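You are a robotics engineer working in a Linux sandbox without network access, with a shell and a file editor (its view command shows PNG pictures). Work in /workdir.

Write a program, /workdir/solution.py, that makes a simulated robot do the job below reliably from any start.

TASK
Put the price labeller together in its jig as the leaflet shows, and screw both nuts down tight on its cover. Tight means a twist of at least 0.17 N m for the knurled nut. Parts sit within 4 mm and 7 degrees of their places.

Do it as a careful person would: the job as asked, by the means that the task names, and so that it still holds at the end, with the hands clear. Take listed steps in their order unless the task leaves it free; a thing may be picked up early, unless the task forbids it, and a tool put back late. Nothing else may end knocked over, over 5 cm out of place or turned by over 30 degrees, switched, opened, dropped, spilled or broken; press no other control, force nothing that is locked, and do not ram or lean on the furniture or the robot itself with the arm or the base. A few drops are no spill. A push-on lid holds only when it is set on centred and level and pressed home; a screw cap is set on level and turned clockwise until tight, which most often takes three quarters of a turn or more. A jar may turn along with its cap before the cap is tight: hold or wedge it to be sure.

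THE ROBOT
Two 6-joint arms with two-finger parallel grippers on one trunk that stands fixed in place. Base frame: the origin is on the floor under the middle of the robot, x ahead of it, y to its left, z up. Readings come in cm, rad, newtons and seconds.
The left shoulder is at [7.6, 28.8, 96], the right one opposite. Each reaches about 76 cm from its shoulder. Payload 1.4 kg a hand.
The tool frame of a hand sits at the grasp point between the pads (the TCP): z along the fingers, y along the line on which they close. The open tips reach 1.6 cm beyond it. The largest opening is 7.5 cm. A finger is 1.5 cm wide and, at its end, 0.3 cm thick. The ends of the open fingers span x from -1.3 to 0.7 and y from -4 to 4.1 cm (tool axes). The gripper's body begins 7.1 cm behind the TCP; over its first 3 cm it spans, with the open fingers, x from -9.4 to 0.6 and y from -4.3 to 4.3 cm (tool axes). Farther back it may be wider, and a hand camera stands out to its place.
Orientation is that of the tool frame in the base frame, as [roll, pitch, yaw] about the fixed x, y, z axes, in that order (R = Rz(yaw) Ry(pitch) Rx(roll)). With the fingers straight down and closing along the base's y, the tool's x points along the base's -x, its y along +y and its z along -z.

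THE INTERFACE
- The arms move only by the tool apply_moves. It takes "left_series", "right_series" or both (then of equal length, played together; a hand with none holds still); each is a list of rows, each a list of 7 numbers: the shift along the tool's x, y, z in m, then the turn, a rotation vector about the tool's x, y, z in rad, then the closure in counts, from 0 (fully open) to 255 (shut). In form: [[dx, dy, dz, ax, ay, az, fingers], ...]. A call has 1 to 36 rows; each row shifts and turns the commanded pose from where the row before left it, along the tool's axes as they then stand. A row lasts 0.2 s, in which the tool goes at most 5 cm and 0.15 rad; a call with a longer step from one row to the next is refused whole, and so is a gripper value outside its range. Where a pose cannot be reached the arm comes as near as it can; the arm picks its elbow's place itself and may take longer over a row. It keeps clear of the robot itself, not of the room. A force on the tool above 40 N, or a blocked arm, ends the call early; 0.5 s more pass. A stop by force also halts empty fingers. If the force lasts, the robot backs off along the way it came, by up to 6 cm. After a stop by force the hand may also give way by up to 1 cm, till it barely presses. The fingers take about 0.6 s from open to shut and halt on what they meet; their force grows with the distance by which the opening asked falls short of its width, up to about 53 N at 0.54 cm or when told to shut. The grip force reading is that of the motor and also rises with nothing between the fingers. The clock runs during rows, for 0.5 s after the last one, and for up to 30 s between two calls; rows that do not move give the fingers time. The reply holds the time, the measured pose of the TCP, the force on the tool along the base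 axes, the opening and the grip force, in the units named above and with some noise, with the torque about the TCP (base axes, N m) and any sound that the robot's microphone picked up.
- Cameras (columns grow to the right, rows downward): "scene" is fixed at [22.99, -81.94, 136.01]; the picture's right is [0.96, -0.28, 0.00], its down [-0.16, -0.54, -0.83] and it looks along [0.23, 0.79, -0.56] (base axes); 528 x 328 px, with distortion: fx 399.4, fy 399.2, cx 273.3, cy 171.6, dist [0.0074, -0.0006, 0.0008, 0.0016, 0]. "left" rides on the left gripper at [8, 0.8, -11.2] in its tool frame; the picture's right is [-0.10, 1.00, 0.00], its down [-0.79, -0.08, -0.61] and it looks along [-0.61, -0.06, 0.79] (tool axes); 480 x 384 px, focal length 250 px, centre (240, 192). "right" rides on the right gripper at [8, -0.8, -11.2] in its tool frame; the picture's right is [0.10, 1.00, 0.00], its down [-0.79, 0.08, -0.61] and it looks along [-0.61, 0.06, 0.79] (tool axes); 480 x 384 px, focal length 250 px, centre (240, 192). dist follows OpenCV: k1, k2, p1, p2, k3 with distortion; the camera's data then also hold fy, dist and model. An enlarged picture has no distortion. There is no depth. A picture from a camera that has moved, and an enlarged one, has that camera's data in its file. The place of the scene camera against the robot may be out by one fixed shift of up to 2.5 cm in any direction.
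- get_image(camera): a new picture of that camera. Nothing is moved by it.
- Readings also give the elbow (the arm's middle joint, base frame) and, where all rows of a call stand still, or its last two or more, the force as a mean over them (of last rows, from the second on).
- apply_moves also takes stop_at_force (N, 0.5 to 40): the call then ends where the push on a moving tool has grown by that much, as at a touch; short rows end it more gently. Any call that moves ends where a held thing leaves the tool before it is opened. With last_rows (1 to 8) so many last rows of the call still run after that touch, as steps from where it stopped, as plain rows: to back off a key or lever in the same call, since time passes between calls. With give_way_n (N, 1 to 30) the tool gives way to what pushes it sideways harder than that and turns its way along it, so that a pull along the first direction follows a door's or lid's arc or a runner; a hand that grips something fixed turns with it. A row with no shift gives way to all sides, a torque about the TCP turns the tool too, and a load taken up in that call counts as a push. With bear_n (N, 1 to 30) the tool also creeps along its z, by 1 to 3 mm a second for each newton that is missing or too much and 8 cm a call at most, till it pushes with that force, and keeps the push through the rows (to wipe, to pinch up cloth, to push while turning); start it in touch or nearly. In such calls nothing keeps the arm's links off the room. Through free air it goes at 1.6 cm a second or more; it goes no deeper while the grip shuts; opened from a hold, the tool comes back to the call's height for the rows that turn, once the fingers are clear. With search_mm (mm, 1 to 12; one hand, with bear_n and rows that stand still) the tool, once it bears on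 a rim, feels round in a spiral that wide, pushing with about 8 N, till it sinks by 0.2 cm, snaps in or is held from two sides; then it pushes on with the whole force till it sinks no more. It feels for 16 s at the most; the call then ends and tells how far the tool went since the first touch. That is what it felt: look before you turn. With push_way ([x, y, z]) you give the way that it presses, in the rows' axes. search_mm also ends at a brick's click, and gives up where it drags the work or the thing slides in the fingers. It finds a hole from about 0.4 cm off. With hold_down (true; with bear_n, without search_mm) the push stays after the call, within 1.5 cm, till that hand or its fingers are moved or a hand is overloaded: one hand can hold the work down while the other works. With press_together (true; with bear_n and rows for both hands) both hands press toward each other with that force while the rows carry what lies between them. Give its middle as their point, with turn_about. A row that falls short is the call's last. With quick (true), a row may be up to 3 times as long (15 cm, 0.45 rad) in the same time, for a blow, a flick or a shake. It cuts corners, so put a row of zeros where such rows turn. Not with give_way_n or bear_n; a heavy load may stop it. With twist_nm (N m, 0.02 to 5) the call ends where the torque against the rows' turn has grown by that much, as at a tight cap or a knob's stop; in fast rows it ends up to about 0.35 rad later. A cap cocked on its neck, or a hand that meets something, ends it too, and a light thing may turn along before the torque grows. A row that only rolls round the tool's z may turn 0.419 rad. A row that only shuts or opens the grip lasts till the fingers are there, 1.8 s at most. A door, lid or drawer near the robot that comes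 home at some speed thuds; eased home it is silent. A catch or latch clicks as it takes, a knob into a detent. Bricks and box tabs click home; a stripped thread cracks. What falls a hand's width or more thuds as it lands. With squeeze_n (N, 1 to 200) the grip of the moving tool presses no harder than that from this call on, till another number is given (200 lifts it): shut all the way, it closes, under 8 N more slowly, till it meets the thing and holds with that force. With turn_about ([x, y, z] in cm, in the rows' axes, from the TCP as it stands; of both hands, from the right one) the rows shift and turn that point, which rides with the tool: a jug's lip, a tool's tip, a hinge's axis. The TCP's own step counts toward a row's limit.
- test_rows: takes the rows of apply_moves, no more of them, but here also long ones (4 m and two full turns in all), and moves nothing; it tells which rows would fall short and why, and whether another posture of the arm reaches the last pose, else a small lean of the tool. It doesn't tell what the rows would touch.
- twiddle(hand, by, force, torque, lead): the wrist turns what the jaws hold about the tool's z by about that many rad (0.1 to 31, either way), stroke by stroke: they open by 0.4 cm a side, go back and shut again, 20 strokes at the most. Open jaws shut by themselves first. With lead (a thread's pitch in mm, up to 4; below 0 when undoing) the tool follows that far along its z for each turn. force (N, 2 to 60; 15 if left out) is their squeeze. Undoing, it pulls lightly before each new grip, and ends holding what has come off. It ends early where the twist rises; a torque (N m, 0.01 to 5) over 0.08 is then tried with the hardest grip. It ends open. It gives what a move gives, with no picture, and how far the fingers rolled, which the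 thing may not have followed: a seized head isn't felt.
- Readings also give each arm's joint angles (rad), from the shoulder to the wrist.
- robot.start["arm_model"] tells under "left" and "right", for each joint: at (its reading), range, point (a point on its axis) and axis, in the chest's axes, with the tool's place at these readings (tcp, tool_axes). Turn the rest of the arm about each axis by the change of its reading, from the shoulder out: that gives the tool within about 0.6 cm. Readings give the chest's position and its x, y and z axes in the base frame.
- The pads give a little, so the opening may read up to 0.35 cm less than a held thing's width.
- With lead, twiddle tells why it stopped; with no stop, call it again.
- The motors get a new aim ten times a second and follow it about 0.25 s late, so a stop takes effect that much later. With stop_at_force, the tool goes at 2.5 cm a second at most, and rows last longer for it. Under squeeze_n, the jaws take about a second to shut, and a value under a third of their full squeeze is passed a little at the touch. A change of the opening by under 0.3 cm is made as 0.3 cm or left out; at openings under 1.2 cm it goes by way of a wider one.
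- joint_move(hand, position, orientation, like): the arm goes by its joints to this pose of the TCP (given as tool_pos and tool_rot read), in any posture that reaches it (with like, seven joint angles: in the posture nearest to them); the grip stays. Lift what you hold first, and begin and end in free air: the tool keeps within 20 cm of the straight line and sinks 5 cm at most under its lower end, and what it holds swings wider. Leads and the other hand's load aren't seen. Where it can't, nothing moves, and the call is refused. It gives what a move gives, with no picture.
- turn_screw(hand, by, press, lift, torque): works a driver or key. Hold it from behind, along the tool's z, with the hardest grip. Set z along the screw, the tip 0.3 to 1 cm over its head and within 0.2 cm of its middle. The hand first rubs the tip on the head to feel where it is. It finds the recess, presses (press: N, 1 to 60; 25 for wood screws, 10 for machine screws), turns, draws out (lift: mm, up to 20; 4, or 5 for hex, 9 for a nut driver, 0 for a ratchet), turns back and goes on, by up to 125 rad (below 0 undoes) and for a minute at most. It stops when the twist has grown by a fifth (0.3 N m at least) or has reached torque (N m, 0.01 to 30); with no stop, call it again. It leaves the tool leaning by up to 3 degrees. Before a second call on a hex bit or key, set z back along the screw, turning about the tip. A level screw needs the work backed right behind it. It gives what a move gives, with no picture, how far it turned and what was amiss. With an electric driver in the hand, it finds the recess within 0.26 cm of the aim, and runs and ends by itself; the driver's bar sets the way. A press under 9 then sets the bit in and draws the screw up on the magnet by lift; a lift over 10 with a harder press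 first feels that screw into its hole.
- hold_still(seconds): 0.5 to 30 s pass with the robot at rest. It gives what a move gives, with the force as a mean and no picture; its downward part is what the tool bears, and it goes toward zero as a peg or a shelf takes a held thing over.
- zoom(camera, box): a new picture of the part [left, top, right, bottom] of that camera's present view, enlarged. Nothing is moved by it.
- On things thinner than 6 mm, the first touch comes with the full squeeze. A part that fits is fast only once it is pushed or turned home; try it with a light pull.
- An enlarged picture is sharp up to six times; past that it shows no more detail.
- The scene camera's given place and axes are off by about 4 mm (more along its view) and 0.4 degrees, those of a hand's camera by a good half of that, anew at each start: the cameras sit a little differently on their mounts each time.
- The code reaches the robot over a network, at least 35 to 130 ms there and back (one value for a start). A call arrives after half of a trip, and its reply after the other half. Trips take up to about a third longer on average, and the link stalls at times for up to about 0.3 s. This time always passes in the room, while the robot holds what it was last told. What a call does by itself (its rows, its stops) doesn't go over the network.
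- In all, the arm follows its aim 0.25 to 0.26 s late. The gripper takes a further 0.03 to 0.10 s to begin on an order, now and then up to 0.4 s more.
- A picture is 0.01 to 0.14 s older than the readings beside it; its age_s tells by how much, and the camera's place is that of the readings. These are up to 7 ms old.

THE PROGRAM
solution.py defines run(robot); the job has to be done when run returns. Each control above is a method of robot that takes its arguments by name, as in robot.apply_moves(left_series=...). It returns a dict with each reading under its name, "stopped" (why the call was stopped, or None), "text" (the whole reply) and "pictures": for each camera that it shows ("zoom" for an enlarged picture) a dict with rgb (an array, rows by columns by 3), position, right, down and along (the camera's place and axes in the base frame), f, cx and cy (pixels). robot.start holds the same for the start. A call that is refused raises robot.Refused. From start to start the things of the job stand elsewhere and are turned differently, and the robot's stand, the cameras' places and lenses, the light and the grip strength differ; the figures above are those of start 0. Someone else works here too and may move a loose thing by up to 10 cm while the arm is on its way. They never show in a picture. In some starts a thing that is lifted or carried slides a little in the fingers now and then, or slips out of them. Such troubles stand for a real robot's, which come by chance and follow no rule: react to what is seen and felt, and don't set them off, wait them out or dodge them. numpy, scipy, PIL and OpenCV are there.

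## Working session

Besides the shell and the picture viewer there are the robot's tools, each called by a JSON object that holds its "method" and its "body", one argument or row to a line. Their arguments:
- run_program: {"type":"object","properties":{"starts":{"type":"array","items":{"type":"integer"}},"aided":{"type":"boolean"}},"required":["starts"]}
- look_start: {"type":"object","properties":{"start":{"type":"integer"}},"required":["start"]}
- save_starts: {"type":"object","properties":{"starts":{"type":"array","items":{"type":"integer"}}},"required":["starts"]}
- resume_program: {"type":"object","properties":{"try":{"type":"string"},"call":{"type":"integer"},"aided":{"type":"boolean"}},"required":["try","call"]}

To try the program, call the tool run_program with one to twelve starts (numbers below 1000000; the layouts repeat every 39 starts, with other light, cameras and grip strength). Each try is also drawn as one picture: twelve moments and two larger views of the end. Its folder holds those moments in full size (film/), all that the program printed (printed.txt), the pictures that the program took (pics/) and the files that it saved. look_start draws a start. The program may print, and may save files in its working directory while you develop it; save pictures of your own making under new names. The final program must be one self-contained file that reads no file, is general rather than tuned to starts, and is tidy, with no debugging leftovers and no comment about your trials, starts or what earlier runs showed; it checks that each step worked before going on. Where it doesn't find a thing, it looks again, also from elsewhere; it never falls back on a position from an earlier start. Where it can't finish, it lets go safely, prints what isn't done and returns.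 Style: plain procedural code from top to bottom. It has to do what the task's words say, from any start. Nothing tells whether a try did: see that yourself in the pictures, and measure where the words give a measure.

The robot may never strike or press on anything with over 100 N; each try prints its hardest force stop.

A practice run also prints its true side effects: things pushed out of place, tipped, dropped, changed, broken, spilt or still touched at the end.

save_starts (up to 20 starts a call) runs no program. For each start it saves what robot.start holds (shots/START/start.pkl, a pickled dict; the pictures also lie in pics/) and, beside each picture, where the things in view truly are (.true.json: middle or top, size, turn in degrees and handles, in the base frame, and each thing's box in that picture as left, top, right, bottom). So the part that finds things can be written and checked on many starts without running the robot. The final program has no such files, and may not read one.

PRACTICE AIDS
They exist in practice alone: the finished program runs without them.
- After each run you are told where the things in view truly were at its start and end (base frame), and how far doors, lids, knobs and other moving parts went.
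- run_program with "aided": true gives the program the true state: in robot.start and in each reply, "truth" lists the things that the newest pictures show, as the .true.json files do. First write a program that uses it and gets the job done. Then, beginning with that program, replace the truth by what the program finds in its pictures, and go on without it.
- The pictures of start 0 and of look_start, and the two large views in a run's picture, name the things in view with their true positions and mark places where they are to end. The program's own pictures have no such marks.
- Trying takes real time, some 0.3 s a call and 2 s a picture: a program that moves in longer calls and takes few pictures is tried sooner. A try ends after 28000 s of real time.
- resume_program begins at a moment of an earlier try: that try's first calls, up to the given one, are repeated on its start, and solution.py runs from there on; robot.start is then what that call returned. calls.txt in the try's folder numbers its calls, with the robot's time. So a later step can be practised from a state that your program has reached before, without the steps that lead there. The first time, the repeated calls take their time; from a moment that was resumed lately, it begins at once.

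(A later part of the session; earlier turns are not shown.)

```bash
cd /workdir; wc -l src/*.py; cat src/d_arm.py
```

```text
   207 src/a_geometry.py
   207 src/b_shapes.py
   154 src/c_fit.py
    38 src/c_room.py
   312 src/d_arm.py
   123 src/e_jig.py
   539 src/f_find.py
   279 src/g_plan.py
   315 src/h_do.py
   114 src/i_nuts.py
    41 src/y_scene.py
    58 src/z_run.py
  2387 total

# ---------------------------------------------------------------- the arms

SHOULDER, UPPER_ARM, FOREARM, WRIST_DROP = 2.0, 26.4, (24.5, 6.0), 7.4
WRIST_TO_TCP = np.array([4.4, 0.0, 16.63])
FINGERS_DOWN = np.diag([-1.0, 1.0, -1.0])
FRICTION = np.array([0.0025, 0.006, 0.006, 0.005, 0.004, 0.004])

# Errors of the readings: joint zeros (6), sag (4), place of the arm (3), its lean (2), camera on its mount (6).
USUAL_ERRORS = np.r_[np.zeros(6), 0.01, 0.004, 0.016, 0.008, np.zeros(11)]
ERROR_SPREAD = np.r_[[0.012] * 3, [0.06] * 3, [0.006] * 4, [1.2] * 3, [0.008] * 2, [0.2] * 3, [0.004] * 3]


def hand_turn(yaw, pitch):
    """Fingers closing level, seen from the camera's side toward the yaw, leaning away from it by the pitch."""
    return turn((0, 0, yaw)) @ turn((0, -pitch, 0)) @ FINGERS_DOWN


def chain(arm, angles):
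    """Tool pose for the angles swing, shoulder, elbow, wrist, side and roll."""
    swing, shoulder, elbow, wrist, side, roll = angles
    fore = shoulder + elbow - np.pi / 2
    hand = fore + wrist - np.pi / 2
    out = (SHOULDER + UPPER_ARM * np.sin(shoulder) + FOREARM[0] * np.cos(fore) + FOREARM[1] * np.sin(fore)
           - WRIST_DROP * np.sin(hand))
    high = (UPPER_ARM * np.cos(shoulder) - FOREARM[0] * np.sin(fore) + FOREARM[1] * np.cos(fore)
            - WRIST_DROP * np.cos(hand))
    rotation = turn((0, 0, swing)) @ turn((0, hand, 0)) @ turn((side, 0, 0)) @ turn((0, 0, roll)) @ FINGERS_DOWN
    return frame(arm["base"] + (out * np.cos(swing), out * np.sin(swing), high) + rotation @ WRIST_TO_TCP, rotation)


def unchain(arm, pose):
    """Angles for a tool pose; the elbow's is negative where the arm is too short."""
    x, y, z = pose[:3, 3] - pose[:3, :3] @ WRIST_TO_TCP - arm["base"]
    swing = np.arctan2(y, x)
    rest = turn((0, 0, -swing)) @ pose[:3, :3] @ FINGERS_DOWN
    hand, side, roll = np.arctan2(rest[0, 2], rest[2, 2]), -np.arcsin(rest[1, 2]), np.arctan2(rest[1, 0], rest[1, 1])
    out, high = np.hypot(x, y) - SHOULDER + WRIST_DROP * np.sin(hand), z + WRIST_DROP * np.cos(hand)
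    fore = np.hypot(*FOREARM)
    cosine = (out ** 2 + high ** 2 - UPPER_ARM ** 2 - fore ** 2) / (2 * UPPER_ARM * fore)
    bend = np.arccos(np.clip(cosine, -1, 1))
    shoulder = np.arctan2(out, high) - np.arctan2(fore * np.sin(bend), UPPER_ARM + fore * np.cos(bend))
    elbow = bend + np.arctan2(FOREARM[1], FOREARM[0])
    return np.array([swing, shoulder, elbow if cosine < 1 else -cosine, hand + np.pi - shoulder - elbow, side, roll])


def joint_errors(errors, angles):
    _, shoulder, elbow, wrist, side, _ = angles
    fore = np.sin(shoulder + elbow)
    sag = np.array([(np.sin(shoulder) + fore) / 2, fore, np.sin(shoulder + elbow + wrist), -np.sin(side)])
    return errors[:6] + np.r_[0, errors[6:10] * sag, 0]


def stand(arm, errors):
    return nudged(np.eye(4), np.r_[errors[10:15], 0], arm["base"])


def true_tool(arm, angles, errors):
    return stand(arm, errors) @ chain(arm, angles + joint_errors(errors, angles)) @ frame(arm["pads"])


def true_mount(arm, errors):
    return frame(errors[15:18] - arm["pads"], turn(errors[18:21])) @ arm["mount"]


def angles_for(arm, pose):
    """The readings at which the tool truly has this pose."""
    angles = unchain(arm, arm["unstand"] @ pose @ frame(-arm["pads"]))
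    return angles - joint_errors(arm["errors"], angles)


def slack(arm, angles):
    """How far the nearest joint is from where the arm stops being usable."""
    return min(np.min(angles - arm["low"]), np.min(arm["high"] - angles))


def reachable(arm, pose, spare=0.0):
    camera = carry(pose, arm["mount"][:3, 3]) - arm["base"]
    wrist = carry(pose, -WRIST_TO_TCP) - arm["base"]
    return (min(np.hypot(*camera[:2]) + 3, np.hypot(*wrist[:2])) > 14
            and slack(arm, angles_for(arm, pose)) > spare)


def tool(arm):
    return true_tool(arm, arm["angles"], arm["errors"])


def camera_pose(picture):
    return frame(picture["position"], squared_up(np.c_[picture["right"], picture["down"], picture["along"]]))


def read_pose(reply, name):
    return frame(reply[name + "_tool_pos"], Rotation.from_euler("xyz", reply[name + "_tool_rot"]).as_matrix())


def new_arm(robot, name, things):
    model = robot.start["arm_model"][name]
    limits = np.array(model["range"])
    picture = robot.start["pictures"][name]
    arm = {
        "robot": robot, "things": things, "name": name, "side": 1 if name == "left" else -1,
        "base": np.r_[model["point"][0][:2], model["point"][1][2]] + robot.start["chest position"],
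        "low": np.array([-1.6, limits[1, 0], 0.45, limits[4, 0], -1.3, limits[6, 0] + 0.05]),
        "high": np.array([1.6, limits[1, 1], limits[3, 1] - 0.1, limits[4, 1] - 0.03, 1.3, limits[6, 1] - 0.05]),
        "mount": inverse(read_pose(robot.start, name)) @ camera_pose(picture),
        "focal": picture["f"], "centre": np.array([picture["cx"], picture["cy"]], float),
        "errors": USUAL_ERRORS.copy(), "unstand": np.eye(4), "pads": np.zeros(3), "sightings": [],
        "sense": np.ones(6), "trail": np.zeros(6), "approaches": 0, "in_step": False, "parked": False,
        "closure": 0, "load": None, "held": None, "haven": None, "mishaps": [],
    }
    take_readings(arm, robot.start)
    arm["command"], arm["goal"] = arm["angles"].copy(), tool(arm)
    return arm


def take_readings(arm, reply):
    name = arm["name"]
    arm["angles"] = unchain(arm, read_pose(reply, name))
    arm["width"] = reply[name + "_width"]
    arm["force"] = np.array(reply[name + "_contact_force"], float)
    arm["torque"] = np.array(reply[name + "_wrist_torque"], float)


def calibrate(arm, jig, anchored):
    """Fit the errors of the readings to the camera poses that the case gave away. Gives the jig's pose."""
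    def residuals(values):
        errors, place = USUAL_ERRORS + values[3:] * ERROR_SPREAD, jig @ flat(*values[:2], 0, values[2])
        mount = true_mount(arm, errors)
        misses = np.array([difference(true_tool(arm, angles, errors) @ mount, place @ camera)
                           for angles, camera in arm["sightings"]]) / np.repeat([0.07, 0.002], 3)
        misses /= (1 + np.mean(misses ** 2, 1, keepdims=True) / 9) ** 0.25
        return np.r_[misses.ravel(), values[3:], values[:3] * (1e5 if anchored else 0.1)]

    values = least_squares(residuals, np.r_[0, 0, 0, (arm["errors"] - USUAL_ERRORS) / ERROR_SPREAD], max_nfev=15).x
    arm["errors"] = USUAL_ERRORS + values[3:] * ERROR_SPREAD
    arm["unstand"] = inverse(stand(arm, arm["errors"]))
    return jig if anchored else jig @ flat(*values[:2], 0, values[2])


def play(arm, path, rest=1, **options):
    """Command the joints through a path of angles, one row each. Tells why the call was stopped, if it was."""
    rows, pose = [], chain(arm, arm["command"])
    for angles in path:
        step = inverse(pose) @ chain(arm, angles)
        pose = pose @ step
        rows.append([*map(float, step[:3, 3] / 100), *map(float, turn_vector(step[:3, :3])), arm["closure"]])
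    rows += [[0.0] * 6 + [arm["closure"]]] * rest
    for first in range(0, len(rows), 36):
        reply = arm["robot"].apply_moves(**{arm["name"] + "_series": rows[first:first + 36]}, **options)
        take_readings(arm, reply)
        if reply["stopped"]:
            arm.update(command=arm["angles"].copy(), goal=tool(arm), in_step=False)
            return reply["stopped"]
    if len(path):
        arm["command"] = np.array(path[-1])
    return None


def resume_command(arm):
    """In free air, give the arm a command that is known, after a stop has changed it."""
    pose = chain(arm, arm["angles"])
    swing, shoulder, elbow, wrist, side, roll = arm["angles"]
    like = [-arm["side"] * swing, shoulder, 0, elbow, wrist, np.pi / 2 + arm["side"] * side, arm["side"] * roll]
    command = arm["angles"].copy()
    try:
        take_readings(arm, arm["robot"].joint_move(
            hand=arm["name"], position=pose[:3, 3].tolist(), like=[float(angle) for angle in like],
            orientation=Rotation.from_matrix(pose[:3, :3]).as_euler("xyz").tolist()))
    except arm["robot"].Refused:
        return
    arm["command"], arm["in_step"] = command, True


def paced(arm, corners, speed):
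    """Rows along a path of angles, at up to this many cm a row, easing in and out."""
    poses = [chain(arm, angles) for angles in corners]
    steps = np.array([difference(after, before) for before, after in zip(poses, poses[1:])])
    cost = np.maximum(np.linalg.norm(steps[:, :3], axis=1) / speed,
                      np.linalg.norm(steps[:, 3:], axis=1) / min(0.13, 0.06 * speed))
    done = np.r_[0, np.cumsum(cost + 1e-6)]
    if done[-1] < 1:
        return [corners[-1]]
    pace = np.r_[0.5, np.ones(int(np.ceil(done[-1])) - 1), 0.7, 0.3]
    marks = np.cumsum(pace) / pace.sum() * done[-1]
    return list(np.array([np.interp(marks, done, joint) for joint in np.transpose(corners)]).T)


def between(start, end, share):
    step = difference(end, start) * share
    return frame(start[:3, 3] + step[:3], turn(step[3:]) @ start[:3, :3])


def line(arm, start, goal):
    """Readings along the straight way between two poses."""
    count = 1 + int(np.linalg.norm(difference(goal, start) * np.repeat([1, 15], 3)))
    path = np.array([angles_for(arm, between(start, goal, share)) for share in np.arange(1, count + 1) / count])
    path[:, 2] = np.maximum(path[:, 2], 0.3)
    return path


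def move(arm, goal, speed=1.5, via=(), **options):
    """Go straight on to the pose, with each joint commanded beyond it by as much as it trails."""
    corners, last, marks = [], angles_for(arm, arm["goal"]), [arm["goal"], *via, goal]
    for angles in np.vstack([line(arm, *leg) for leg in zip(marks, marks[1:])]):
        arm["sense"] = np.where(np.abs(angles - last) > 0.001, np.sign(angles - last), arm["sense"])
        lead = arm["sense"] * FRICTION + arm["trail"]
        corners += [angles + lead] if corners else [last + lead, angles + lead]
        last = angles
    arm["goal"] = goal
    return play(arm, corners[:1] + paced(arm, corners, speed), **options)


def approach(arm, goal):
    """Come down on the pose so that every joint slides a known way, and learn how far each trails its command."""
    end, above = angles_for(arm, goal), shifted(goal, 0.6 * UP)
    back = angles_for(arm, above) - end
    arm["sense"] = np.where(np.abs(back) > 0.0005, -np.sign(back), arm["sense"])
    turning = end - arm["sense"] * (np.maximum(np.abs(back), 0.6 * FRICTION) + FRICTION) + arm["trail"]
    command = end + arm["sense"] * FRICTION + arm["trail"]
    path = paced(arm, [arm["command"], *(line(arm, arm["goal"], above)[:-1] + arm["trail"]), turning], 2.0)
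    arm["goal"] = goal
    stopped = play(arm, path + [turning + share * (command - turning) for share in (0, 0.5, 0.85, 1)])
    if not stopped:
        arm["approaches"] += 1
        arm["trail"] = arm["trail"] + np.clip(end - arm["angles"], -0.03, 0.03) / min(arm["approaches"] + 0.15, 3)
    return stopped


def relax(arm):
    """Command the joints to where they are, so that the hand presses on nothing."""
    arm["goal"] = tool(arm)
    return play(arm, [arm["angles"] + arm["trail"]])


def settle(arm, goal, within, at_worst):
    """Come down on the pose until the readings agree with it, asking a little less at each try."""
    for allowed in np.linspace(within, at_worst, 6):
        if approach(arm, goal):
            return False
        if np.linalg.norm(tool(arm)[:3, 3] - goal[:3, 3]) < allowed:
            return True
    return False


def room_for_hand(arm, pose):
    """The clearance of the hand and of what it holds."""
    things = others(arm["things"], arm["load"])
    gap = room(things, hand_shape(round(arm["width"], 1)), pose)
    return gap if arm["load"] is None else min(gap, room(things, arm["load"]["shape"], pose @ arm["held"]))


def arc(arm, start, end, inward, upward):
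    """A path by the joints that sinks no lower than its ends, bent inward and upward by so much."""
    heights, path = (chain(arm, start)[2, 3], chain(arm, end)[2, 3]), []
    for share in np.linspace(0, 1, 25):
        angles, bend = start + share * (end - start), min(1.0, 4 * share, 4 - 4 * share)
        pose = chain(arm, angles)
        shift = (max(0.0, np.interp(share, (0, 1), heights) - pose[2, 3]) + bend * upward) * UP
        bent = unchain(arm, shifted(pose, shift - bend * inward * np.array([np.cos(angles[0]), np.sin(angles[0]), 0])))
        path.append(bent if slack(arm, bent) > 0 else angles)
    return path


def swing(arm, goal):
    """Go to the pose by the joints, round what stands in the way."""
    if not arm["in_step"]:
        resume_command(arm)
    best = (-np.inf, None)
    for bend in ((0, 0), (2, 2), (6, 0), (6, 5), (-4, 2), (12, 3), (0, 8), (-6, 8), (12, 12)):
        path = arc(arm, arm["command"], angles_for(arm, goal), *bend)
        gaps = [room_for_hand(arm, true_tool(arm, angles, arm["errors"])) for angles in path]
        best = max(best, (min(gaps[1:-1]), path), key=lambda entry: entry[0])
        if best[0] >= min(0.8, gaps[0], gaps[-1]):
            break
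    arm.update(goal=goal, trail=np.zeros(6), approaches=0)
    return play(arm, paced(arm, best[1], 4.0 if arm["load"] is None else 2.5))


def set_fingers(arm, opening, squeeze=200):
    arm["closure"] = int(np.clip(round(255 * (1 - opening / 7.5)), 0, 255))
    return play(arm, [], rest=3, squeeze_n=squeeze)


# ---------------------------------------------------------------- pictures

def eye_of(arm, pose=None):
    """The whole field of the hand's camera, now or at a tool pose."""
    pose = tool(arm) if pose is None else pose
    return {"pose": pose @ true_mount(arm, arm["errors"]), "f": arm["focal"], "centre": arm["centre"]}


def look(arm, at=None, margin=8):
    """A picture from the hand's camera, enlarged to the given points if there are any."""
    view, size = eye_of(arm), 2 * arm["centre"]
    if at is None:
        picture = arm["robot"].get_image(camera=arm["name"])["pictures"][arm["name"]]
    else:
        pixels = np.clip(project(view, at), 0, size)
        part = size * np.clip(np.max((np.ptp(pixels, axis=0) + 2 * margin) / size), 1 / 6, 1)
        corner = np.clip((pixels.min(0) + pixels.max(0) - part) / 2, 0, size - part)
        box = [int(round(value)) for value in (*corner, *(corner + part))]
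        picture = arm["robot"].zoom(camera=arm["name"], box=box)["pictures"]["zoom"]
    rgb = np.ascontiguousarray(picture["rgb"])
    view.update(rgb=rgb, smooth=cv2.GaussianBlur(rgb.astype(np.float32), (0, 0), 0.7), f=picture["f"],
                centre=np.array([picture["cx"], picture["cy"]], float),
                blockers=placed(hand_shape(round(arm["width"], 1))["solids"][:-1], tool(arm)))
    v, u = np.mgrid[4:rgb.shape[0]:8, 4:rgb.shape[1]:8]
    rays = np.c_[(np.c_[u.ravel(), v.ravel()] - view["centre"]) / view["f"], np.ones(u.size)]
    covered = hidden(carry(view["pose"], 25 * rays), view["pose"][:3, 3], view["blockers"], grow=0.25)
    view["free"] = cv2.resize((~covered).reshape(u.shape).astype(np.float32), rgb.shape[1::-1])
    return view
```

```bash
cd /workdir; cat src/g_plan.py
```

```text
# ---------------------------------------------------------------- choosing how to take a part and where to bring it

# The block that the fingers take (its pose in the part and its half sizes), heights for the fingertips over its
# underside with their costs, the squeeze in N, and how high over its seat the part first meets what guides it.
HANDLING = {kind: dict(zip(("block", "half", "tips", "squeeze", "entry"), values)) for kind, values in {
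    "print head": (flat(0, 0, 0.8), (1.77, 1.175, 0.77), {0.8: 0, 0.4: 0.1, 1.05: 0.8}, 20, 0.64),
    "ink roller": (flat(0, 0, 1.0), (0.75, 0.75, 1.0), {0.6: 0, 0.9: 0.1, 1.2: 0.25, 1.45: 1.2}, 12, 2.16),
    "feed wheel": (flat(0, 0, 1.0), (1.28, 1.28, 1.0), {0.6: 0, 0.9: 0.1, 1.2: 0.25, 1.45: 1.2}, 20, 2.16),
    "lever": (flat(-0.33, -4.98, 0.98, -0.094), (0.55, 6.0, 0.97), {0.5: 0, 0.95: 0.1, 1.3: 1.0}, 30, 2.16),
    "spring": (flat(0, 0, 0.6), (0.6, 2.0, 0.6), {0.2: 0, 0.35: 1.2}, 15, 0.78),
    "label roll": (flat(0, 0, 1.09), (2.8, 2.8, 1.09), {0.7: 0, 1.1: 0.1, 1.5: 0.25}, 15, 1.98),
    "cover": (flat(1.62, 1.69, 1.87), (2.5, 2.5, 0.63), {0.22: 0}, 45, 2.2),
    "nut": (flat(0, 0, 0.6), (1.18, 1.18, 0.6), {0.28: 0, 0.5: 1.2, 0.7: 1.8}, 20, 0.25)}.items()}
ALONG_LEVER = np.array([(-0.1, -4.2, 0), (0, 0, 0), (-0.05, 3.4, 0)])
PITCHES = np.radians(np.r_[-28:43:7, 46:62:3])
CARRY_HEIGHT = TABLE + 9.3


def tip_pose(pitch, tip):
    """The tool's pose with its fingers astride the origin and ending so high over it."""
    rotation = hand_turn(0, pitch)
    near, far = rotation @ (0.7, 0, 1.6), rotation @ (-0.45, 0, 1.6)
    return frame((-near[0] - np.clip(0.57 - 0.65 * pitch, 0, 0.9), 0, tip - min(near[2], far[2])), rotation)


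def grasps(kind, pose):
    """Ways to hold the part from above as it lies: the tool's pose in the part's frame, the width held, a cost."""
    block, half = HANDLING[kind]["block"], HANDLING[kind]["half"]
    axes, found = np.eye(3), []
    for k, up in [(k, sign * axes[k]) for k in range(3) for sign in (1, -1)]:
        if (pose @ block)[2, :3] @ up < 0.6 or half[k] > 3:
            continue
        standing = up[2] > 0
        spots = ALONG_LEVER if kind == "lever" and k == 0 else np.zeros((1, 3))
        closing = [sign * axes[j] for j in range(3) for sign in (1, -1) if j != k and half[j] < 3]
        if k == 2 and (kind in ROUND or kind == "cover"):
            closing = [axes[1]]
        for across, spot in itertools.product(closing, spots):
            hold = block @ frame(spot - half[k] * up, np.c_[np.cross(across, up), across, up])
            tips = HANDLING[kind]["tips"] if standing else {half[k] - 0.45: 0, half[k] - 0.28: 0.1}
            if not standing and (kind not in ROUND or k == 2 or across[2]):
                tips[2 * half[k] - 0.7] = 1.5
            for tip, cost in tips.items():
                found += [{"pose": hold @ tip_pose(pitch, tip), "width": 2 * abs(across @ half), "middle": hold[:3, 3],
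                           "cost": cost} for pitch in PITCHES]
    return found


@functools.lru_cache(maxsize=None)
def symmetries(kind):
    """Moves of a part in its own frame that leave it as it was."""
    if kind in ROUND:
        return [flat(0, 0, 0, yaw) for yaw in np.radians(np.arange(0, 360, 10))]
    if kind == "spring":
        return [spun(kind, (0, roll, 0)) @ flat(0, 0, 0, yaw) for roll in (0, 0.2, -0.2, 0.4, -0.4) for yaw in (0, np.pi)]
    return [np.eye(4)]


def on_boss(grasp):
    """The cover's round boss can be held from any side."""
    boss = HANDLING["cover"]["block"]
    return [dict(grasp, pose=boss @ flat(0, 0, 0, yaw) @ inverse(boss) @ grasp["pose"])
            for yaw in np.radians(np.arange(0, 360, 10))]


def lifted(pose):
    return shifted(pose, max(2.5, CARRY_HEIGHT - pose[2, 3]) * UP)


def strain(arm, pose):
    """How awkward a pose is for the arm, with the way up from it; infinite where it is out of reach."""
    if pose[2, 2] > -0.25 or not reachable(arm, pose, 0.06) or not reachable(arm, lifted(pose), 0.03):
        return np.inf
    angles = angles_for(arm, pose)
    mishaps = sum(np.linalg.norm(pose[:3, 3] - other[:3, 3]) < 2 and np.linalg.norm(pose[:3, :3] - other[:3, :3]) < 0.5
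                  for other in arm["mishaps"])
    return (0.7 * abs(np.arcsin(pose[2, 0]) + 0.12) + abs(pose[2, 1]) + 0.1 * abs(angles[5]) + 0.2 * abs(angles[4])
            + 1.2 * max(0.0, 1.05 - angles[2]) + 2 * max(0.0, 0.2 - slack(arm, angles)) + 0.6 * mishaps)


def way_in(pose):
    """The steepest direction in which a part slides between the fingers."""
    return unit(UP - pose[2, 1] * pose[:3, 1])


def crowding(things, pose, opening):
    """How tight it is for the hand at and over this pose; infinite where it would touch something."""
    hand = hand_shape(round(opening, 1))
    gap = room(things, hand, pose)
    for rise in (1.2, 3.5, 7.0):
        if gap > 0.09:
            gap = min(gap, room(things, hand, shifted(pose, rise * way_in(pose))))
    return 2.5 * max(0.0, 0.45 - gap) if gap > 0.09 else np.inf


def best_hold(arm, things, poses, grasp, margins, limit=np.inf):
    """Of the part's poses, the one at which this grasp costs least: (cost, pose, opening of the fingers)."""
    best = (limit, None, None)
    costs = [strain(arm, pose @ grasp["pose"]) for pose in poses]
    for k in np.argsort(costs):
        for rank, margin in enumerate(margins):
            if costs[k] + 0.5 * rank < best[0]:
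                cost = costs[k] + 0.5 * rank + crowding(things, poses[k] @ grasp["pose"], grasp["width"] + margin)
                if cost < best[0]:
                    best = (cost, poses[k], grasp["width"] + margin)
    return best if best[1] is not None else (np.inf, None, None)


def alike_poses(kind, pose):
    return [pose @ symmetry for symmetry in symmetries(kind)] if abs(pose[2, 2]) > 0.6 else [pose]


def holds_at(scene, part, pose, picking):
    """Every way for either arm to hold the part at this pose, the cheapest first."""
    kind = part["kind"]
    things = scene["things"] if picking else others(scene["things"], part)
    choices = grasps(kind, pose)
    if kind == "cover":
        choices = [turned for grasp in choices for turned in on_boss(grasp)]
    found = []
    for arm in scene["arms"]:
        for grasp in choices:
            cost, at, opening = best_hold(arm, things, alike_poses(kind, pose), grasp, (1.2, 0.7) if picking else (0.6,))
            if at is not None:
                if kind == "spring" and not picking:
                    cost += 4 * max(0.0, -np.arcsin(grasp["pose"][2, 0]) - 0.3)
                found.append({"arm": arm, "grasp": grasp, "pose": at,
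                              "opening": opening, "cost": cost + grasp["cost"]})
    return sorted(found, key=lambda hold: hold["cost"])


def holds_askew(scene, part, angle):
    """Holds for a part that lies across the hand's only reach: in closing, the fingers turn it by this angle."""
    pose, rest, found = part["pose"], others(scene["things"], part), []
    for arm, grasp, sign in itertools.product(scene["arms"], grasps(part["kind"], pose), (1, -1)):
        halfway, turned = (nudged(pose, np.r_[0, 0, 0, share * sign * angle * UP], carry(pose, grasp["middle"]))
                           for share in (0.5, 1))
        margins = [margin for margin in (2.0, 3.0, 4.0, 5.5) if grasp["width"] + margin <= 7.5]
        cost, at, opening = best_hold(arm, scene["things"], [turned], grasp, margins)
        if at is not None and all(room(rest, part["shape"], shifted(way, 0.3 * UP)) > 0.2 for way in (halfway, turned)):
            found.append({"arm": arm, "grasp": grasp, "pose": at, "opening": opening, "cost": cost + grasp["cost"]})
    return sorted(found, key=lambda hold: hold["cost"])


def set_down_turns(kind, pose):
    """Orientations in which to put a part down so that it comes to lie better: (cost, as held, as it settles)."""
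    if lean(pose) < 0.9:
        return [(0.0, np.eye(3), np.eye(3))]
    axes = [unit(np.cross(pose[:3, 2], UP))]
    if lean(pose) > 2.2:
        axes = [sign * pose[:3, k] for k in (0, 1) for sign in (1, -1)]
    turns = [(2.5, pose[:3, :3], pose[:3, :3])]
    for axis in axes:
        whole = lean(pose) if lean(pose) < 2.2 else lean(pose) - np.pi / 2
        turns += [(2 * short, turn(axis * (whole - short)) @ pose[:3, :3], turn(axis * whole) @ pose[:3, :3])
                  for short in (0.0, 0.15, 0.28, 0.4)]
    return turns


def laid(things, kind, spot, rotation, gap):
    """The pose in which a part turned this way hangs so far over the spot."""
    pose = frame(rotation=rotation)
    lowest = carry(pose, SHAPES[kind]["points"])[:, 2].min()
    return shifted(pose, np.r_[spot[:2] - middle_of(kind, pose)[:2], support(things, spot) + gap - lowest])


def free_spots(scene, part, arms, count):
    """Places with room for the part that suit these arms, some way apart."""
    things, size = others(scene["things"], part), min(size_of(part["kind"]), 4.0)
    spots = [carry(scene["jig"], (x, y, 0)) for x in np.arange(-20, 14, 2.0) for y in np.arange(-38, 39, 2.0)]
    spots.sort(key=lambda spot: sum(abs(np.linalg.norm((spot - arm["base"])[:2]) - 38) for arm in arms)
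               + 0.1 * np.linalg.norm(spot - part["pose"][:3, 3]))
    pad, chosen = box_shape(-size - 1, size + 1, -size - 1, size + 1, 0, 0.6), []
    for spot in spots:
        level = {support(things, corner) for corner in around(spot, size + 1)}
        if (len(level) == 1 and spot[0] > 25 and all(np.linalg.norm(spot - other) > 5 for other in chosen)
                and room(things, pad, flat(*spot[:2], level.pop() + 0.3)) > 0.2):
            chosen.append(spot)
            if len(chosen) == count:
                break
    return chosen


def varied(holds, count):
    """The cheapest holds, with no two of them nearly the same."""
    chosen = []
    for hold in holds:
        gaps = (difference(hold["grasp"]["pose"], other["grasp"]["pose"]) for other in chosen)
        if len(chosen) < count and all(np.linalg.norm(gap[3:]) > 0.2 or np.linalg.norm(gap[:3]) > 3 for gap in gaps):
            chosen.append(hold)
    return chosen


def plan_halfway(scene, part, picks, places):
    """The best way to put the part down where it can be taken better."""
    kind, things = part["kind"], others(scene["things"], part)
    best = {"cost": np.inf}
    lying = lean(part["pose"]) > 0.9
    for first in scene["arms"]:
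        takes = varied([hold for hold in picks if hold["arm"] is first], 32 if lying else 6)
        for second in scene["arms"]:
            gives = varied([hold for hold in places if hold["arm"] is second], 5)
            for spot in free_spots(scene, part, (first, second), 5) if takes and (gives or not places) else []:
                for yaw in np.radians([0] if kind in ROUND and not lying else np.arange(0, 360, 20)):
                    for extra, held, settled in set_down_turns(kind, part["pose"]):
                        spin = turn(yaw * UP)
                        down, rest = laid(things, kind, spot, spin @ held, 0.1), laid(things, kind, spot, spin @ settled, 0)
                        best = cheaper_halfway(best, part, things, (down, rest, extra), takes, gives)
    return best


def cheaper_halfway(best, part, things, stop, takes, gives):
    """The plan by way of this stop if it beats the best one so far, else that one."""
    kind, (down, rest, extra) = part["kind"], stop
    least = gives[0]["cost"] if gives else 0.0
    if takes[0]["cost"] + extra + least >= best["cost"] or room(things, part["shape"], shifted(rest, 0.7 * UP)) < 0.6:
        return best
    downs = alike_poses(kind, down) if lean(part["pose"]) < 0.9 else [shifted(down, k * UP) for k in (0, 0.5, 1)]
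    first = (best["cost"] - extra - least, None, None)
    for take in [take for take in takes if abs((down @ take["grasp"]["pose"])[2, 1]) < 0.45]:
        cost, at, _ = best_hold(take["arm"], things, downs, take["grasp"], (0.8,), first[0] - take["cost"])
        first = (cost + take["cost"], take, at) if at is not None else first
    if first[1] is None:
        return best
    second = 4.0
    for give in gives if lean(rest) < 0.9 else []:
        second = min(second, give["cost"] + best_hold(give["arm"], things, alike_poses(kind, upright(kind, rest)),
                                                      give["grasp"], (1.2,), second - give["cost"])[0])
    cost = first[0] + extra + second
    return dict(first[1], cost=cost, goal=first[2], seats=False) if cost < best["cost"] else best


def plan_handover(scene, part, picks, places):
    """The best way for one hand to hold the part out half turned, and for the other to put it down upright."""
    kind, best = part["kind"], {"cost": np.inf}
    poses = [flat(x, 0, TABLE + 13, yaw) @ frame(-middle_of(kind, np.eye(4))) @ spun(kind, (0, roll, 0))
             for x in (32, 38) for yaw in np.radians(np.arange(0, 360, 15)) for roll in (-0.95, -0.65, 0.65, 0.95)]
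    for giver, taker in (scene["arms"], scene["arms"][::-1]):
        takes = [(grasp, np.array([strain(taker, pose @ grasp["pose"]) for pose in poses]))
                 for grasp in grasps(kind, np.eye(4)) if not grasp["cost"]]
        for give in varied([hold for hold in picks if hold["arm"] is giver], 24):
            costs = give["cost"] + np.array([strain(giver, pose @ give["grasp"]["pose"]) for pose in poses])
            for grasp, more in takes:
                cost, pose, opening = np.min(costs + more), poses[np.argmin(costs + more)], grasp["width"] + 2.4
                if cost < best["cost"]:
                    hand = new_thing("hand", hand_shape(3.5), pose @ give["grasp"]["pose"], 0.3)
                    cost += crowding([hand], pose @ grasp["pose"], opening)
                if cost < best["cost"]:
                    second = {"arm": taker, "grasp": grasp, "opening": opening, "cost": 0.0}
                    best = dict(give, cost=cost, goal=pose, seats=False, then=second)
    if best["cost"] < np.inf:
        best["then"] = plan_halfway(scene, dict(part, pose=flat(*best["goal"][:3, 3])), [best["then"]], places)
    return best if best["cost"] < np.inf and best["then"]["cost"] < np.inf else None


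def plan(scene, part):
    """The best way to bring the part to its seat, or nearer to that. None if it cannot be taken."""
    picks = holds_at(scene, part, part["pose"], True)
    places = holds_at(scene, part, scene["jig"] @ part["seat"], False)
    for angle in (0.25, 0.5, 0.7, 0.9):
        picks = picks or holds_askew(scene, part, angle)
    if not picks:
        closer = others(scene["things"], scene["leaflet"]) + [dict(scene["leaflet"], berth=0.0)]
        picks = holds_at(dict(scene, things=closer), part, part["pose"], True)
    if part["kind"] == "lever" and 0.9 < lean(part["pose"]) < 2.2:
        handover = plan_handover(scene, part, picks, places)
        if handover is not None:
            return handover
    best = {"cost": np.inf}
    for pick in picks:
        for place in places:
            same = pick["arm"] is place["arm"] and np.allclose(pick["grasp"]["pose"], place["grasp"]["pose"])
            if same and pick["cost"] + place["cost"] < best["cost"]:
                best = dict(pick, cost=pick["cost"] + place["cost"], goal=place["pose"], seats=True)
    if best["cost"] > 3.0 + 0.8 * part["stops"]:
        halfway = plan_halfway(scene, part, picks, places)
        best = halfway if halfway["cost"] + 0.3 + part["stops"] < best["cost"] else best
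    return best if best["cost"] < np.inf else None
```

```bash
cd /workdir; cat src/h_do.py
```

```text
# ---------------------------------------------------------------- taking, carrying and placing

# How far aside, below and above its seat, and how far turned, a part may be seen to lie.
SEATED = {"nut": (0.6, 1.0, 0.55, 0.25), "spring": (0.7, 0.6, 0.35, 0.1)}


def sight_part(scene, arm, part, pose, spread, reach, axes=np.eye(3), pivot=None):
    """The part's pose from one new picture, or None if it does not show near the given one."""
    kind, blockers = part["kind"], blockers_of(scene, part)
    pivot = middle_of(kind, pose) if pivot is None else pivot
    view = look(arm, carry(pose, part["shape"]["points"]), 10 + 12 * reach)
    for wider in (1, 2.5):
        seen, score = fit_part(kind, pose, [view], wider * np.array(spread), wider * reach, blockers, axes, pivot)
        if kind == "spring":
            start = pose if arm["load"] is part else seen
            seen, score = fit_coils(start, view, wider * np.minimum(spread, 0.15), blockers, axes, pivot)
        if score > 0.55:
            return seen
    return None


def sight_load(scene, arm):
    """See how the part lies between the fingers. Tells whether it shows there."""
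    pose, part = tool(arm), arm["load"]
    tilt = min(0.08, 0.4 / size_of(part["kind"]))
    spin = tilt if part["kind"] == "cover" else 0.015
    seen = sight_part(scene, arm, part, pose @ arm["held"], [0.15, 0.05, 0.15, spin, tilt, spin], 0.45, pose[:3, :3],
                      carry(pose, (0.1, 0, 1.2)))
    if seen is not None:
        arm["held"] = inverse(pose) @ seen
    return seen is not None


def holding(arm):
    return arm["load"] is not None and arm["width"] > 0.5


def let_go(scene, arm, margin):
    """Stop pressing, and open the fingers by so much."""
    relax(arm)
    part, arm["load"] = arm["load"], None
    if part is not None:
        note(scene, part, upright(part["kind"], tool(arm) @ arm["held"]))
    set_fingers(arm, arm["width"] + 0.1 + margin)


def lifts_case(scene, arm):
    """Lift the hand a little out of the case. If the case comes along, set it back and tell so."""
    low = tool(arm)
    if not on_jig(scene, low[:3, 3]) or low[2, 3] > TABLE + 7:
        return False
    move(arm, shifted(low, 1.0 * way_in(low)), 0.5)
    here = tool(arm)[:3, 3]
    if carry(sight_jig(scene, arm, here - low[:3, 3]) @ inverse(scene["jig"]), here)[2] < here[2] + 0.45:
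        return False
    move(arm, low, 0.3)
    return True


def rise(scene, arm):
    """Go up to the height of travel, first the way in which things slide out of the fingers."""
    if arm["goal"][2, 3] < CARRY_HEIGHT - 0.5:
        top = lifted(arm["goal"])
        for margin in (0.6, 0.6, 1.0):
            if not lifts_case(scene, arm):
                break
            let_go(scene, arm, margin)
        if abs(arm["goal"][2, 1]) > 0.1:
            move(arm, shifted(arm["goal"], 2 * way_in(arm["goal"])))
        move(arm, top)


def take(scene, part, way):
    """Close the fingers on the part as planned. Tells whether they hold it."""
    arm, grasp, kind = take_turn(scene, way["arm"]), way["grasp"], part["kind"]
    goal = way["pose"] @ grasp["pose"]
    over = (part["points"][:, 2].max() + 0.9 - carry(goal, (0.1, 0, 1.6))[2]) * way_in(goal)
    set_fingers(arm, way["opening"])
    if swing(arm, lifted(shifted(goal, over))):
        return False
    tilt, seen = min(0.03, 0.15 / size_of(kind)), None
    for higher in (0, 3, 6):
        pose = shifted(goal, over + higher * UP)
        if seen is None and reachable(arm, pose) and not approach(arm, pose):
            seen = sight_part(scene, arm, part, part["pose"], [0.25, 0.25, 0.12, tilt, tilt, 2 * tilt], 0.6)
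    if not arm["in_step"] or seen is None or np.any(np.array(unlike(kind, seen, part["pose"])) > (0.9, 0.2)):
        return False
    goal = seen @ inverse(part["pose"]) @ goal
    if approach(arm, shifted(goal, over)) or not settle(arm, goal, 0.13, 0.3):
        return False
    off = (inverse(tool(arm)) @ goal)[:3, 3] * (1, 0, 1)
    set_fingers(arm, 0, HANDLING[kind]["squeeze"])
    part["handled"] = True
    if abs(arm["width"] + 0.1 - grasp["width"]) > 0.4:
        set_fingers(arm, way["opening"])
        return False
    arm.update(load=part, held=frame(off) @ inverse(grasp["pose"]), haven=shifted(goal, 0.1 * UP))
    note(scene, part, None)
    return True


def pick(scene, part, way):
    """Take the part and lift it. Tells whether it came up."""
    arm = way["arm"]
    if take(scene, part, way):
        rise(scene, arm)
    return arm["in_step"] and holding(arm)


def draw_back(arm):
    """Take the open fingers off a part that the other hand holds."""
    move(arm, shifted(arm["goal"], 6 * way_in(arm["goal"])))
    park(arm)


def hand_over(scene, part, way):
    """Hold the part out to the other hand, which puts it down upright. Tells whether that hand got it."""
    giver, taker = way["arm"], way["then"]["arm"]
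    aimed = way["goal"] @ inverse(giver["held"])
    if swing(giver, lifted(aimed)) or approach(giver, aimed) or not holding(giver) or not sight_load(scene, giver):
        return False
    note(scene, part, tool(giver) @ giver["held"])
    hand = new_thing("hand", hand_shape(round(giver["width"], 1)), tool(giver))
    scene["things"].append(hand)
    passed = take(scene, part, dict(way["then"], pose=part["pose"]))
    if not passed:
        draw_back(taker)
    scene["things"][:] = others(scene["things"], hand)
    note(scene, part, None)
    if passed:
        giver["load"] = None
        set_fingers(giver, 3.5)
        draw_back(giver)
        sight_load(scene, taker)
        taker["haven"] = way["then"]["goal"] @ inverse(taker["held"])
        set_down(scene, taker, taker["haven"])
    return passed


def height_over(arm, goal):
    """How far the held part is above this pose of it."""
    kind = arm["load"]["kind"]
    return middle_of(kind, tool(arm) @ arm["held"])[2] - middle_of(kind, goal)[2]


def sight_seat(scene, arm, seat):
    """The seat as the arm reckons it in its present posture."""
    return sight_jig(scene, arm) @ inverse(scene["jig"]) @ seat


def hover(scene, arm, seat, height):
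    """Bring the held part exactly over its seat, by sight. Gives the seat as the arm reckons it here, or None."""
    goal = seat
    for extra in (0.5, 0.0, 0.0):
        aimed = goal @ inverse(arm["held"])
        if approach(arm, shifted(aimed, (height + extra) * UP)) or not holding(arm) or not sight_load(scene, arm):
            return None
        if seat_for_load(scene, arm, [seat]) is None:
            return None
        goal = sight_seat(scene, arm, seat)
        if not extra and np.linalg.norm((goal @ inverse(arm["held"]) - aimed)[:3, 3]) < 0.08:
            break
    return None if approach(arm, shifted(goal @ inverse(arm["held"]), height * UP)) else goal


def seat_for_load(scene, arm, seats):
    """The best of these poses for the part as it now lies in the fingers, or None if the hand has no room there."""
    grasp = {"pose": inverse(arm["held"]), "width": arm["width"]}
    seat = best_hold(arm, scene["things"], [shifted(seat, 0.3 * UP) for seat in seats], grasp, (0.4,))[1]
    return None if seat is None else shifted(seat, -0.3 * UP)


def feel_round(arm, reach):
    """Keep pressing and rub the held part round in a widening spiral, so that it drops in where it can."""
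    pose, share = arm["goal"], np.linspace(0, 1, 30)
    offsets = np.minimum(1.6 * share, 5 - 5 * share).clip(0, 1)[:, None] * np.c_[np.cos(19 * share), np.sin(19 * share), 0 * share]
    return play(arm, [angles_for(arm, shifted(pose, offset * reach)) + arm["trail"] for offset in offsets])


def insert(scene, arm, seat):
    """Lower the held part on to its seat. Tells whether it went in."""
    kind = arm["load"]["kind"]
    entry = HANDLING[kind]["entry"]
    for _ in range(4):
        goal = hover(scene, arm, seat, entry + 0.45)
        if goal is None:
            return False
        aimed = goal @ inverse(arm["held"])
        for height in (entry - 0.8, -0.3) if entry > 1 else (-0.3,):
            stopped = move(arm, shifted(aimed, height * UP), 0.5)
            if not stopped and (height_over(arm, goal) > max(height, 0) + 0.36 or kind == "spring"):
                stopped = feel_round(arm, np.array([0.3, 0.7, 0]) if kind == "spring" else 0.5)
            if stopped or height_over(arm, goal) > max(height, 0) + 0.42:
                break
        else:
            return holding(arm)
        if not holding(arm) or lifts_case(scene, arm):
            return holding(arm)
        move(arm, shifted(aimed, (entry + 1.2) * UP))
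    return False


def over_thread(scene, arm, seat):
    """How far the held nut is above the start of its thread, by sight."""
    sight_load(scene, arm)
    return height_over(arm, sight_seat(scene, arm, seat))


def start_nut(scene, arm, seat):
    """Set the held nut gently on its stud. Tells whether the thread took it; from then on it must not be lifted."""
    for _ in range(7):
        goal = hover(scene, arm, seat, 0.7)
        if goal is None:
            return False
        aimed = goal @ inverse(arm["held"])
        move(arm, shifted(aimed, -0.45 * UP), 0.2, squeeze_n=8)
        height = over_thread(scene, arm, seat)
        for reach in (0.4, 0.6):
            if height > 0.06 and holding(arm) and not feel_round(arm, reach):
                height = over_thread(scene, arm, seat)
        if not holding(arm) or height < 0.13:
            return holding(arm)
        before = height_over(arm, goal)
        move(arm, shifted(aimed, (before + 0.55) * UP), 0.3)
        if height_over(arm, goal) < before + 0.22:
            move(arm, aimed, 0.3)
            return holding(arm)
        move(arm, shifted(aimed, 1.5 * UP), squeeze_n=HANDLING["nut"]["squeeze"])
    return False


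def nut_height(nut):
    """How far the nut on its stud still is from the cover."""
    return nut["pose"][2, 3] - TABLE - NUT_DOWN


def note_upside_down(scene, nut):
    """The thread takes only one face of a nut; the other way up, the nut slides down the stud and spins freely."""
    note(scene, nut, upright("nut", nut["pose"] @ spun("nut", (np.pi, 0, 0))))


def set_down(scene, arm, aimed):
    """Lower the held part to this pose of the tool."""
    rise(scene, arm)
    if holding(arm) and not swing(arm, lifted(aimed)) and not approach(arm, shifted(aimed, 1.0 * UP)):
        move(arm, aimed, 0.5)


def is_seated(scene, part):
    if not part["found"] or part["pose"][2, 2] < 0:
        return False
    kind, seat = part["kind"], scene["jig"] @ part["seat"]
    off = middle_of(kind, part["pose"]) - middle_of(kind, seat)
    aside, below, above, angle = SEATED.get(kind, (0.35, 0.4, 0.3, 0.09))
    return np.linalg.norm(off[:2]) < aside and -below < off[2] < above and unlike(kind, part["pose"], seat)[1] < angle


def locate(scene, part, pose):
    """Find the part again, at this pose if it is there. Near its seat, a doubtful look is repeated from elsewhere."""
    seat = scene["jig"] @ part["seat"]
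    found = examine(scene, part, pose, FAIR)
    if unlike(part["kind"], part["pose"], seat)[0] < 1.5 and pose[2, 2] > 0 and not (found and is_seated(scene, part)):
        found = examine(scene, part, seat, FAIR) or found
    return found or search(scene, part, middle_of(part["kind"], pose))


def deliver(scene, part, way):
    """Bring the lifted part where the plan wants it. Tells whether it got there."""
    arm = way["arm"]
    if "then" in way:
        return hand_over(scene, part, way)
    if not way["seats"]:
        part["stops"] += 1
        set_down(scene, arm, way["goal"] @ inverse(arm["held"]))
        return True
    seat = seat_for_load(scene, arm, alike_poses(part["kind"], way["goal"]))
    fit = start_nut if part["kind"] == "nut" else insert
    return seat is not None and not swing(arm, lifted(seat @ inverse(arm["held"]))) and fit(scene, arm, seat)


def bring(scene, part, way):
    """One go at the part; if that fails, it is put back where it lay."""
    arm = way["arm"]
    if not (pick(scene, part, way) and sight_load(scene, arm) and deliver(scene, part, way)):
        arm["mishaps"].append(way["pose"] @ way["grasp"]["pose"])
        if holding(arm):
            set_down(scene, arm, arm["haven"])
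    for arm in scene["arms"]:
        if arm["load"] is not None:
            let_go(scene, arm, 0.6)
        rise(scene, arm)


def check(scene, part):
    """Look again at a part that was on its seat, and put it back if it has moved."""
    locate(scene, part, part["pose"])
    return assemble(scene, part)


def assemble(scene, part):
    """Work on the part until it is seen on its seat."""
    for _ in range(8):
        if not part["found"] and not search(scene, part, scene["jig"][:3, 3]):
            return False
        if is_seated(scene, part):
            break
        way = plan(scene, part)
        if way is not None:
            bring(scene, part, way)
        locate(scene, part, part["pose"])
        if part["kind"] == "nut" and is_seated(scene, part) and nut_height(part) < 0.27:
            note_upside_down(scene, part)
    part["done"] = is_seated(scene, part)
    return part["done"]
```

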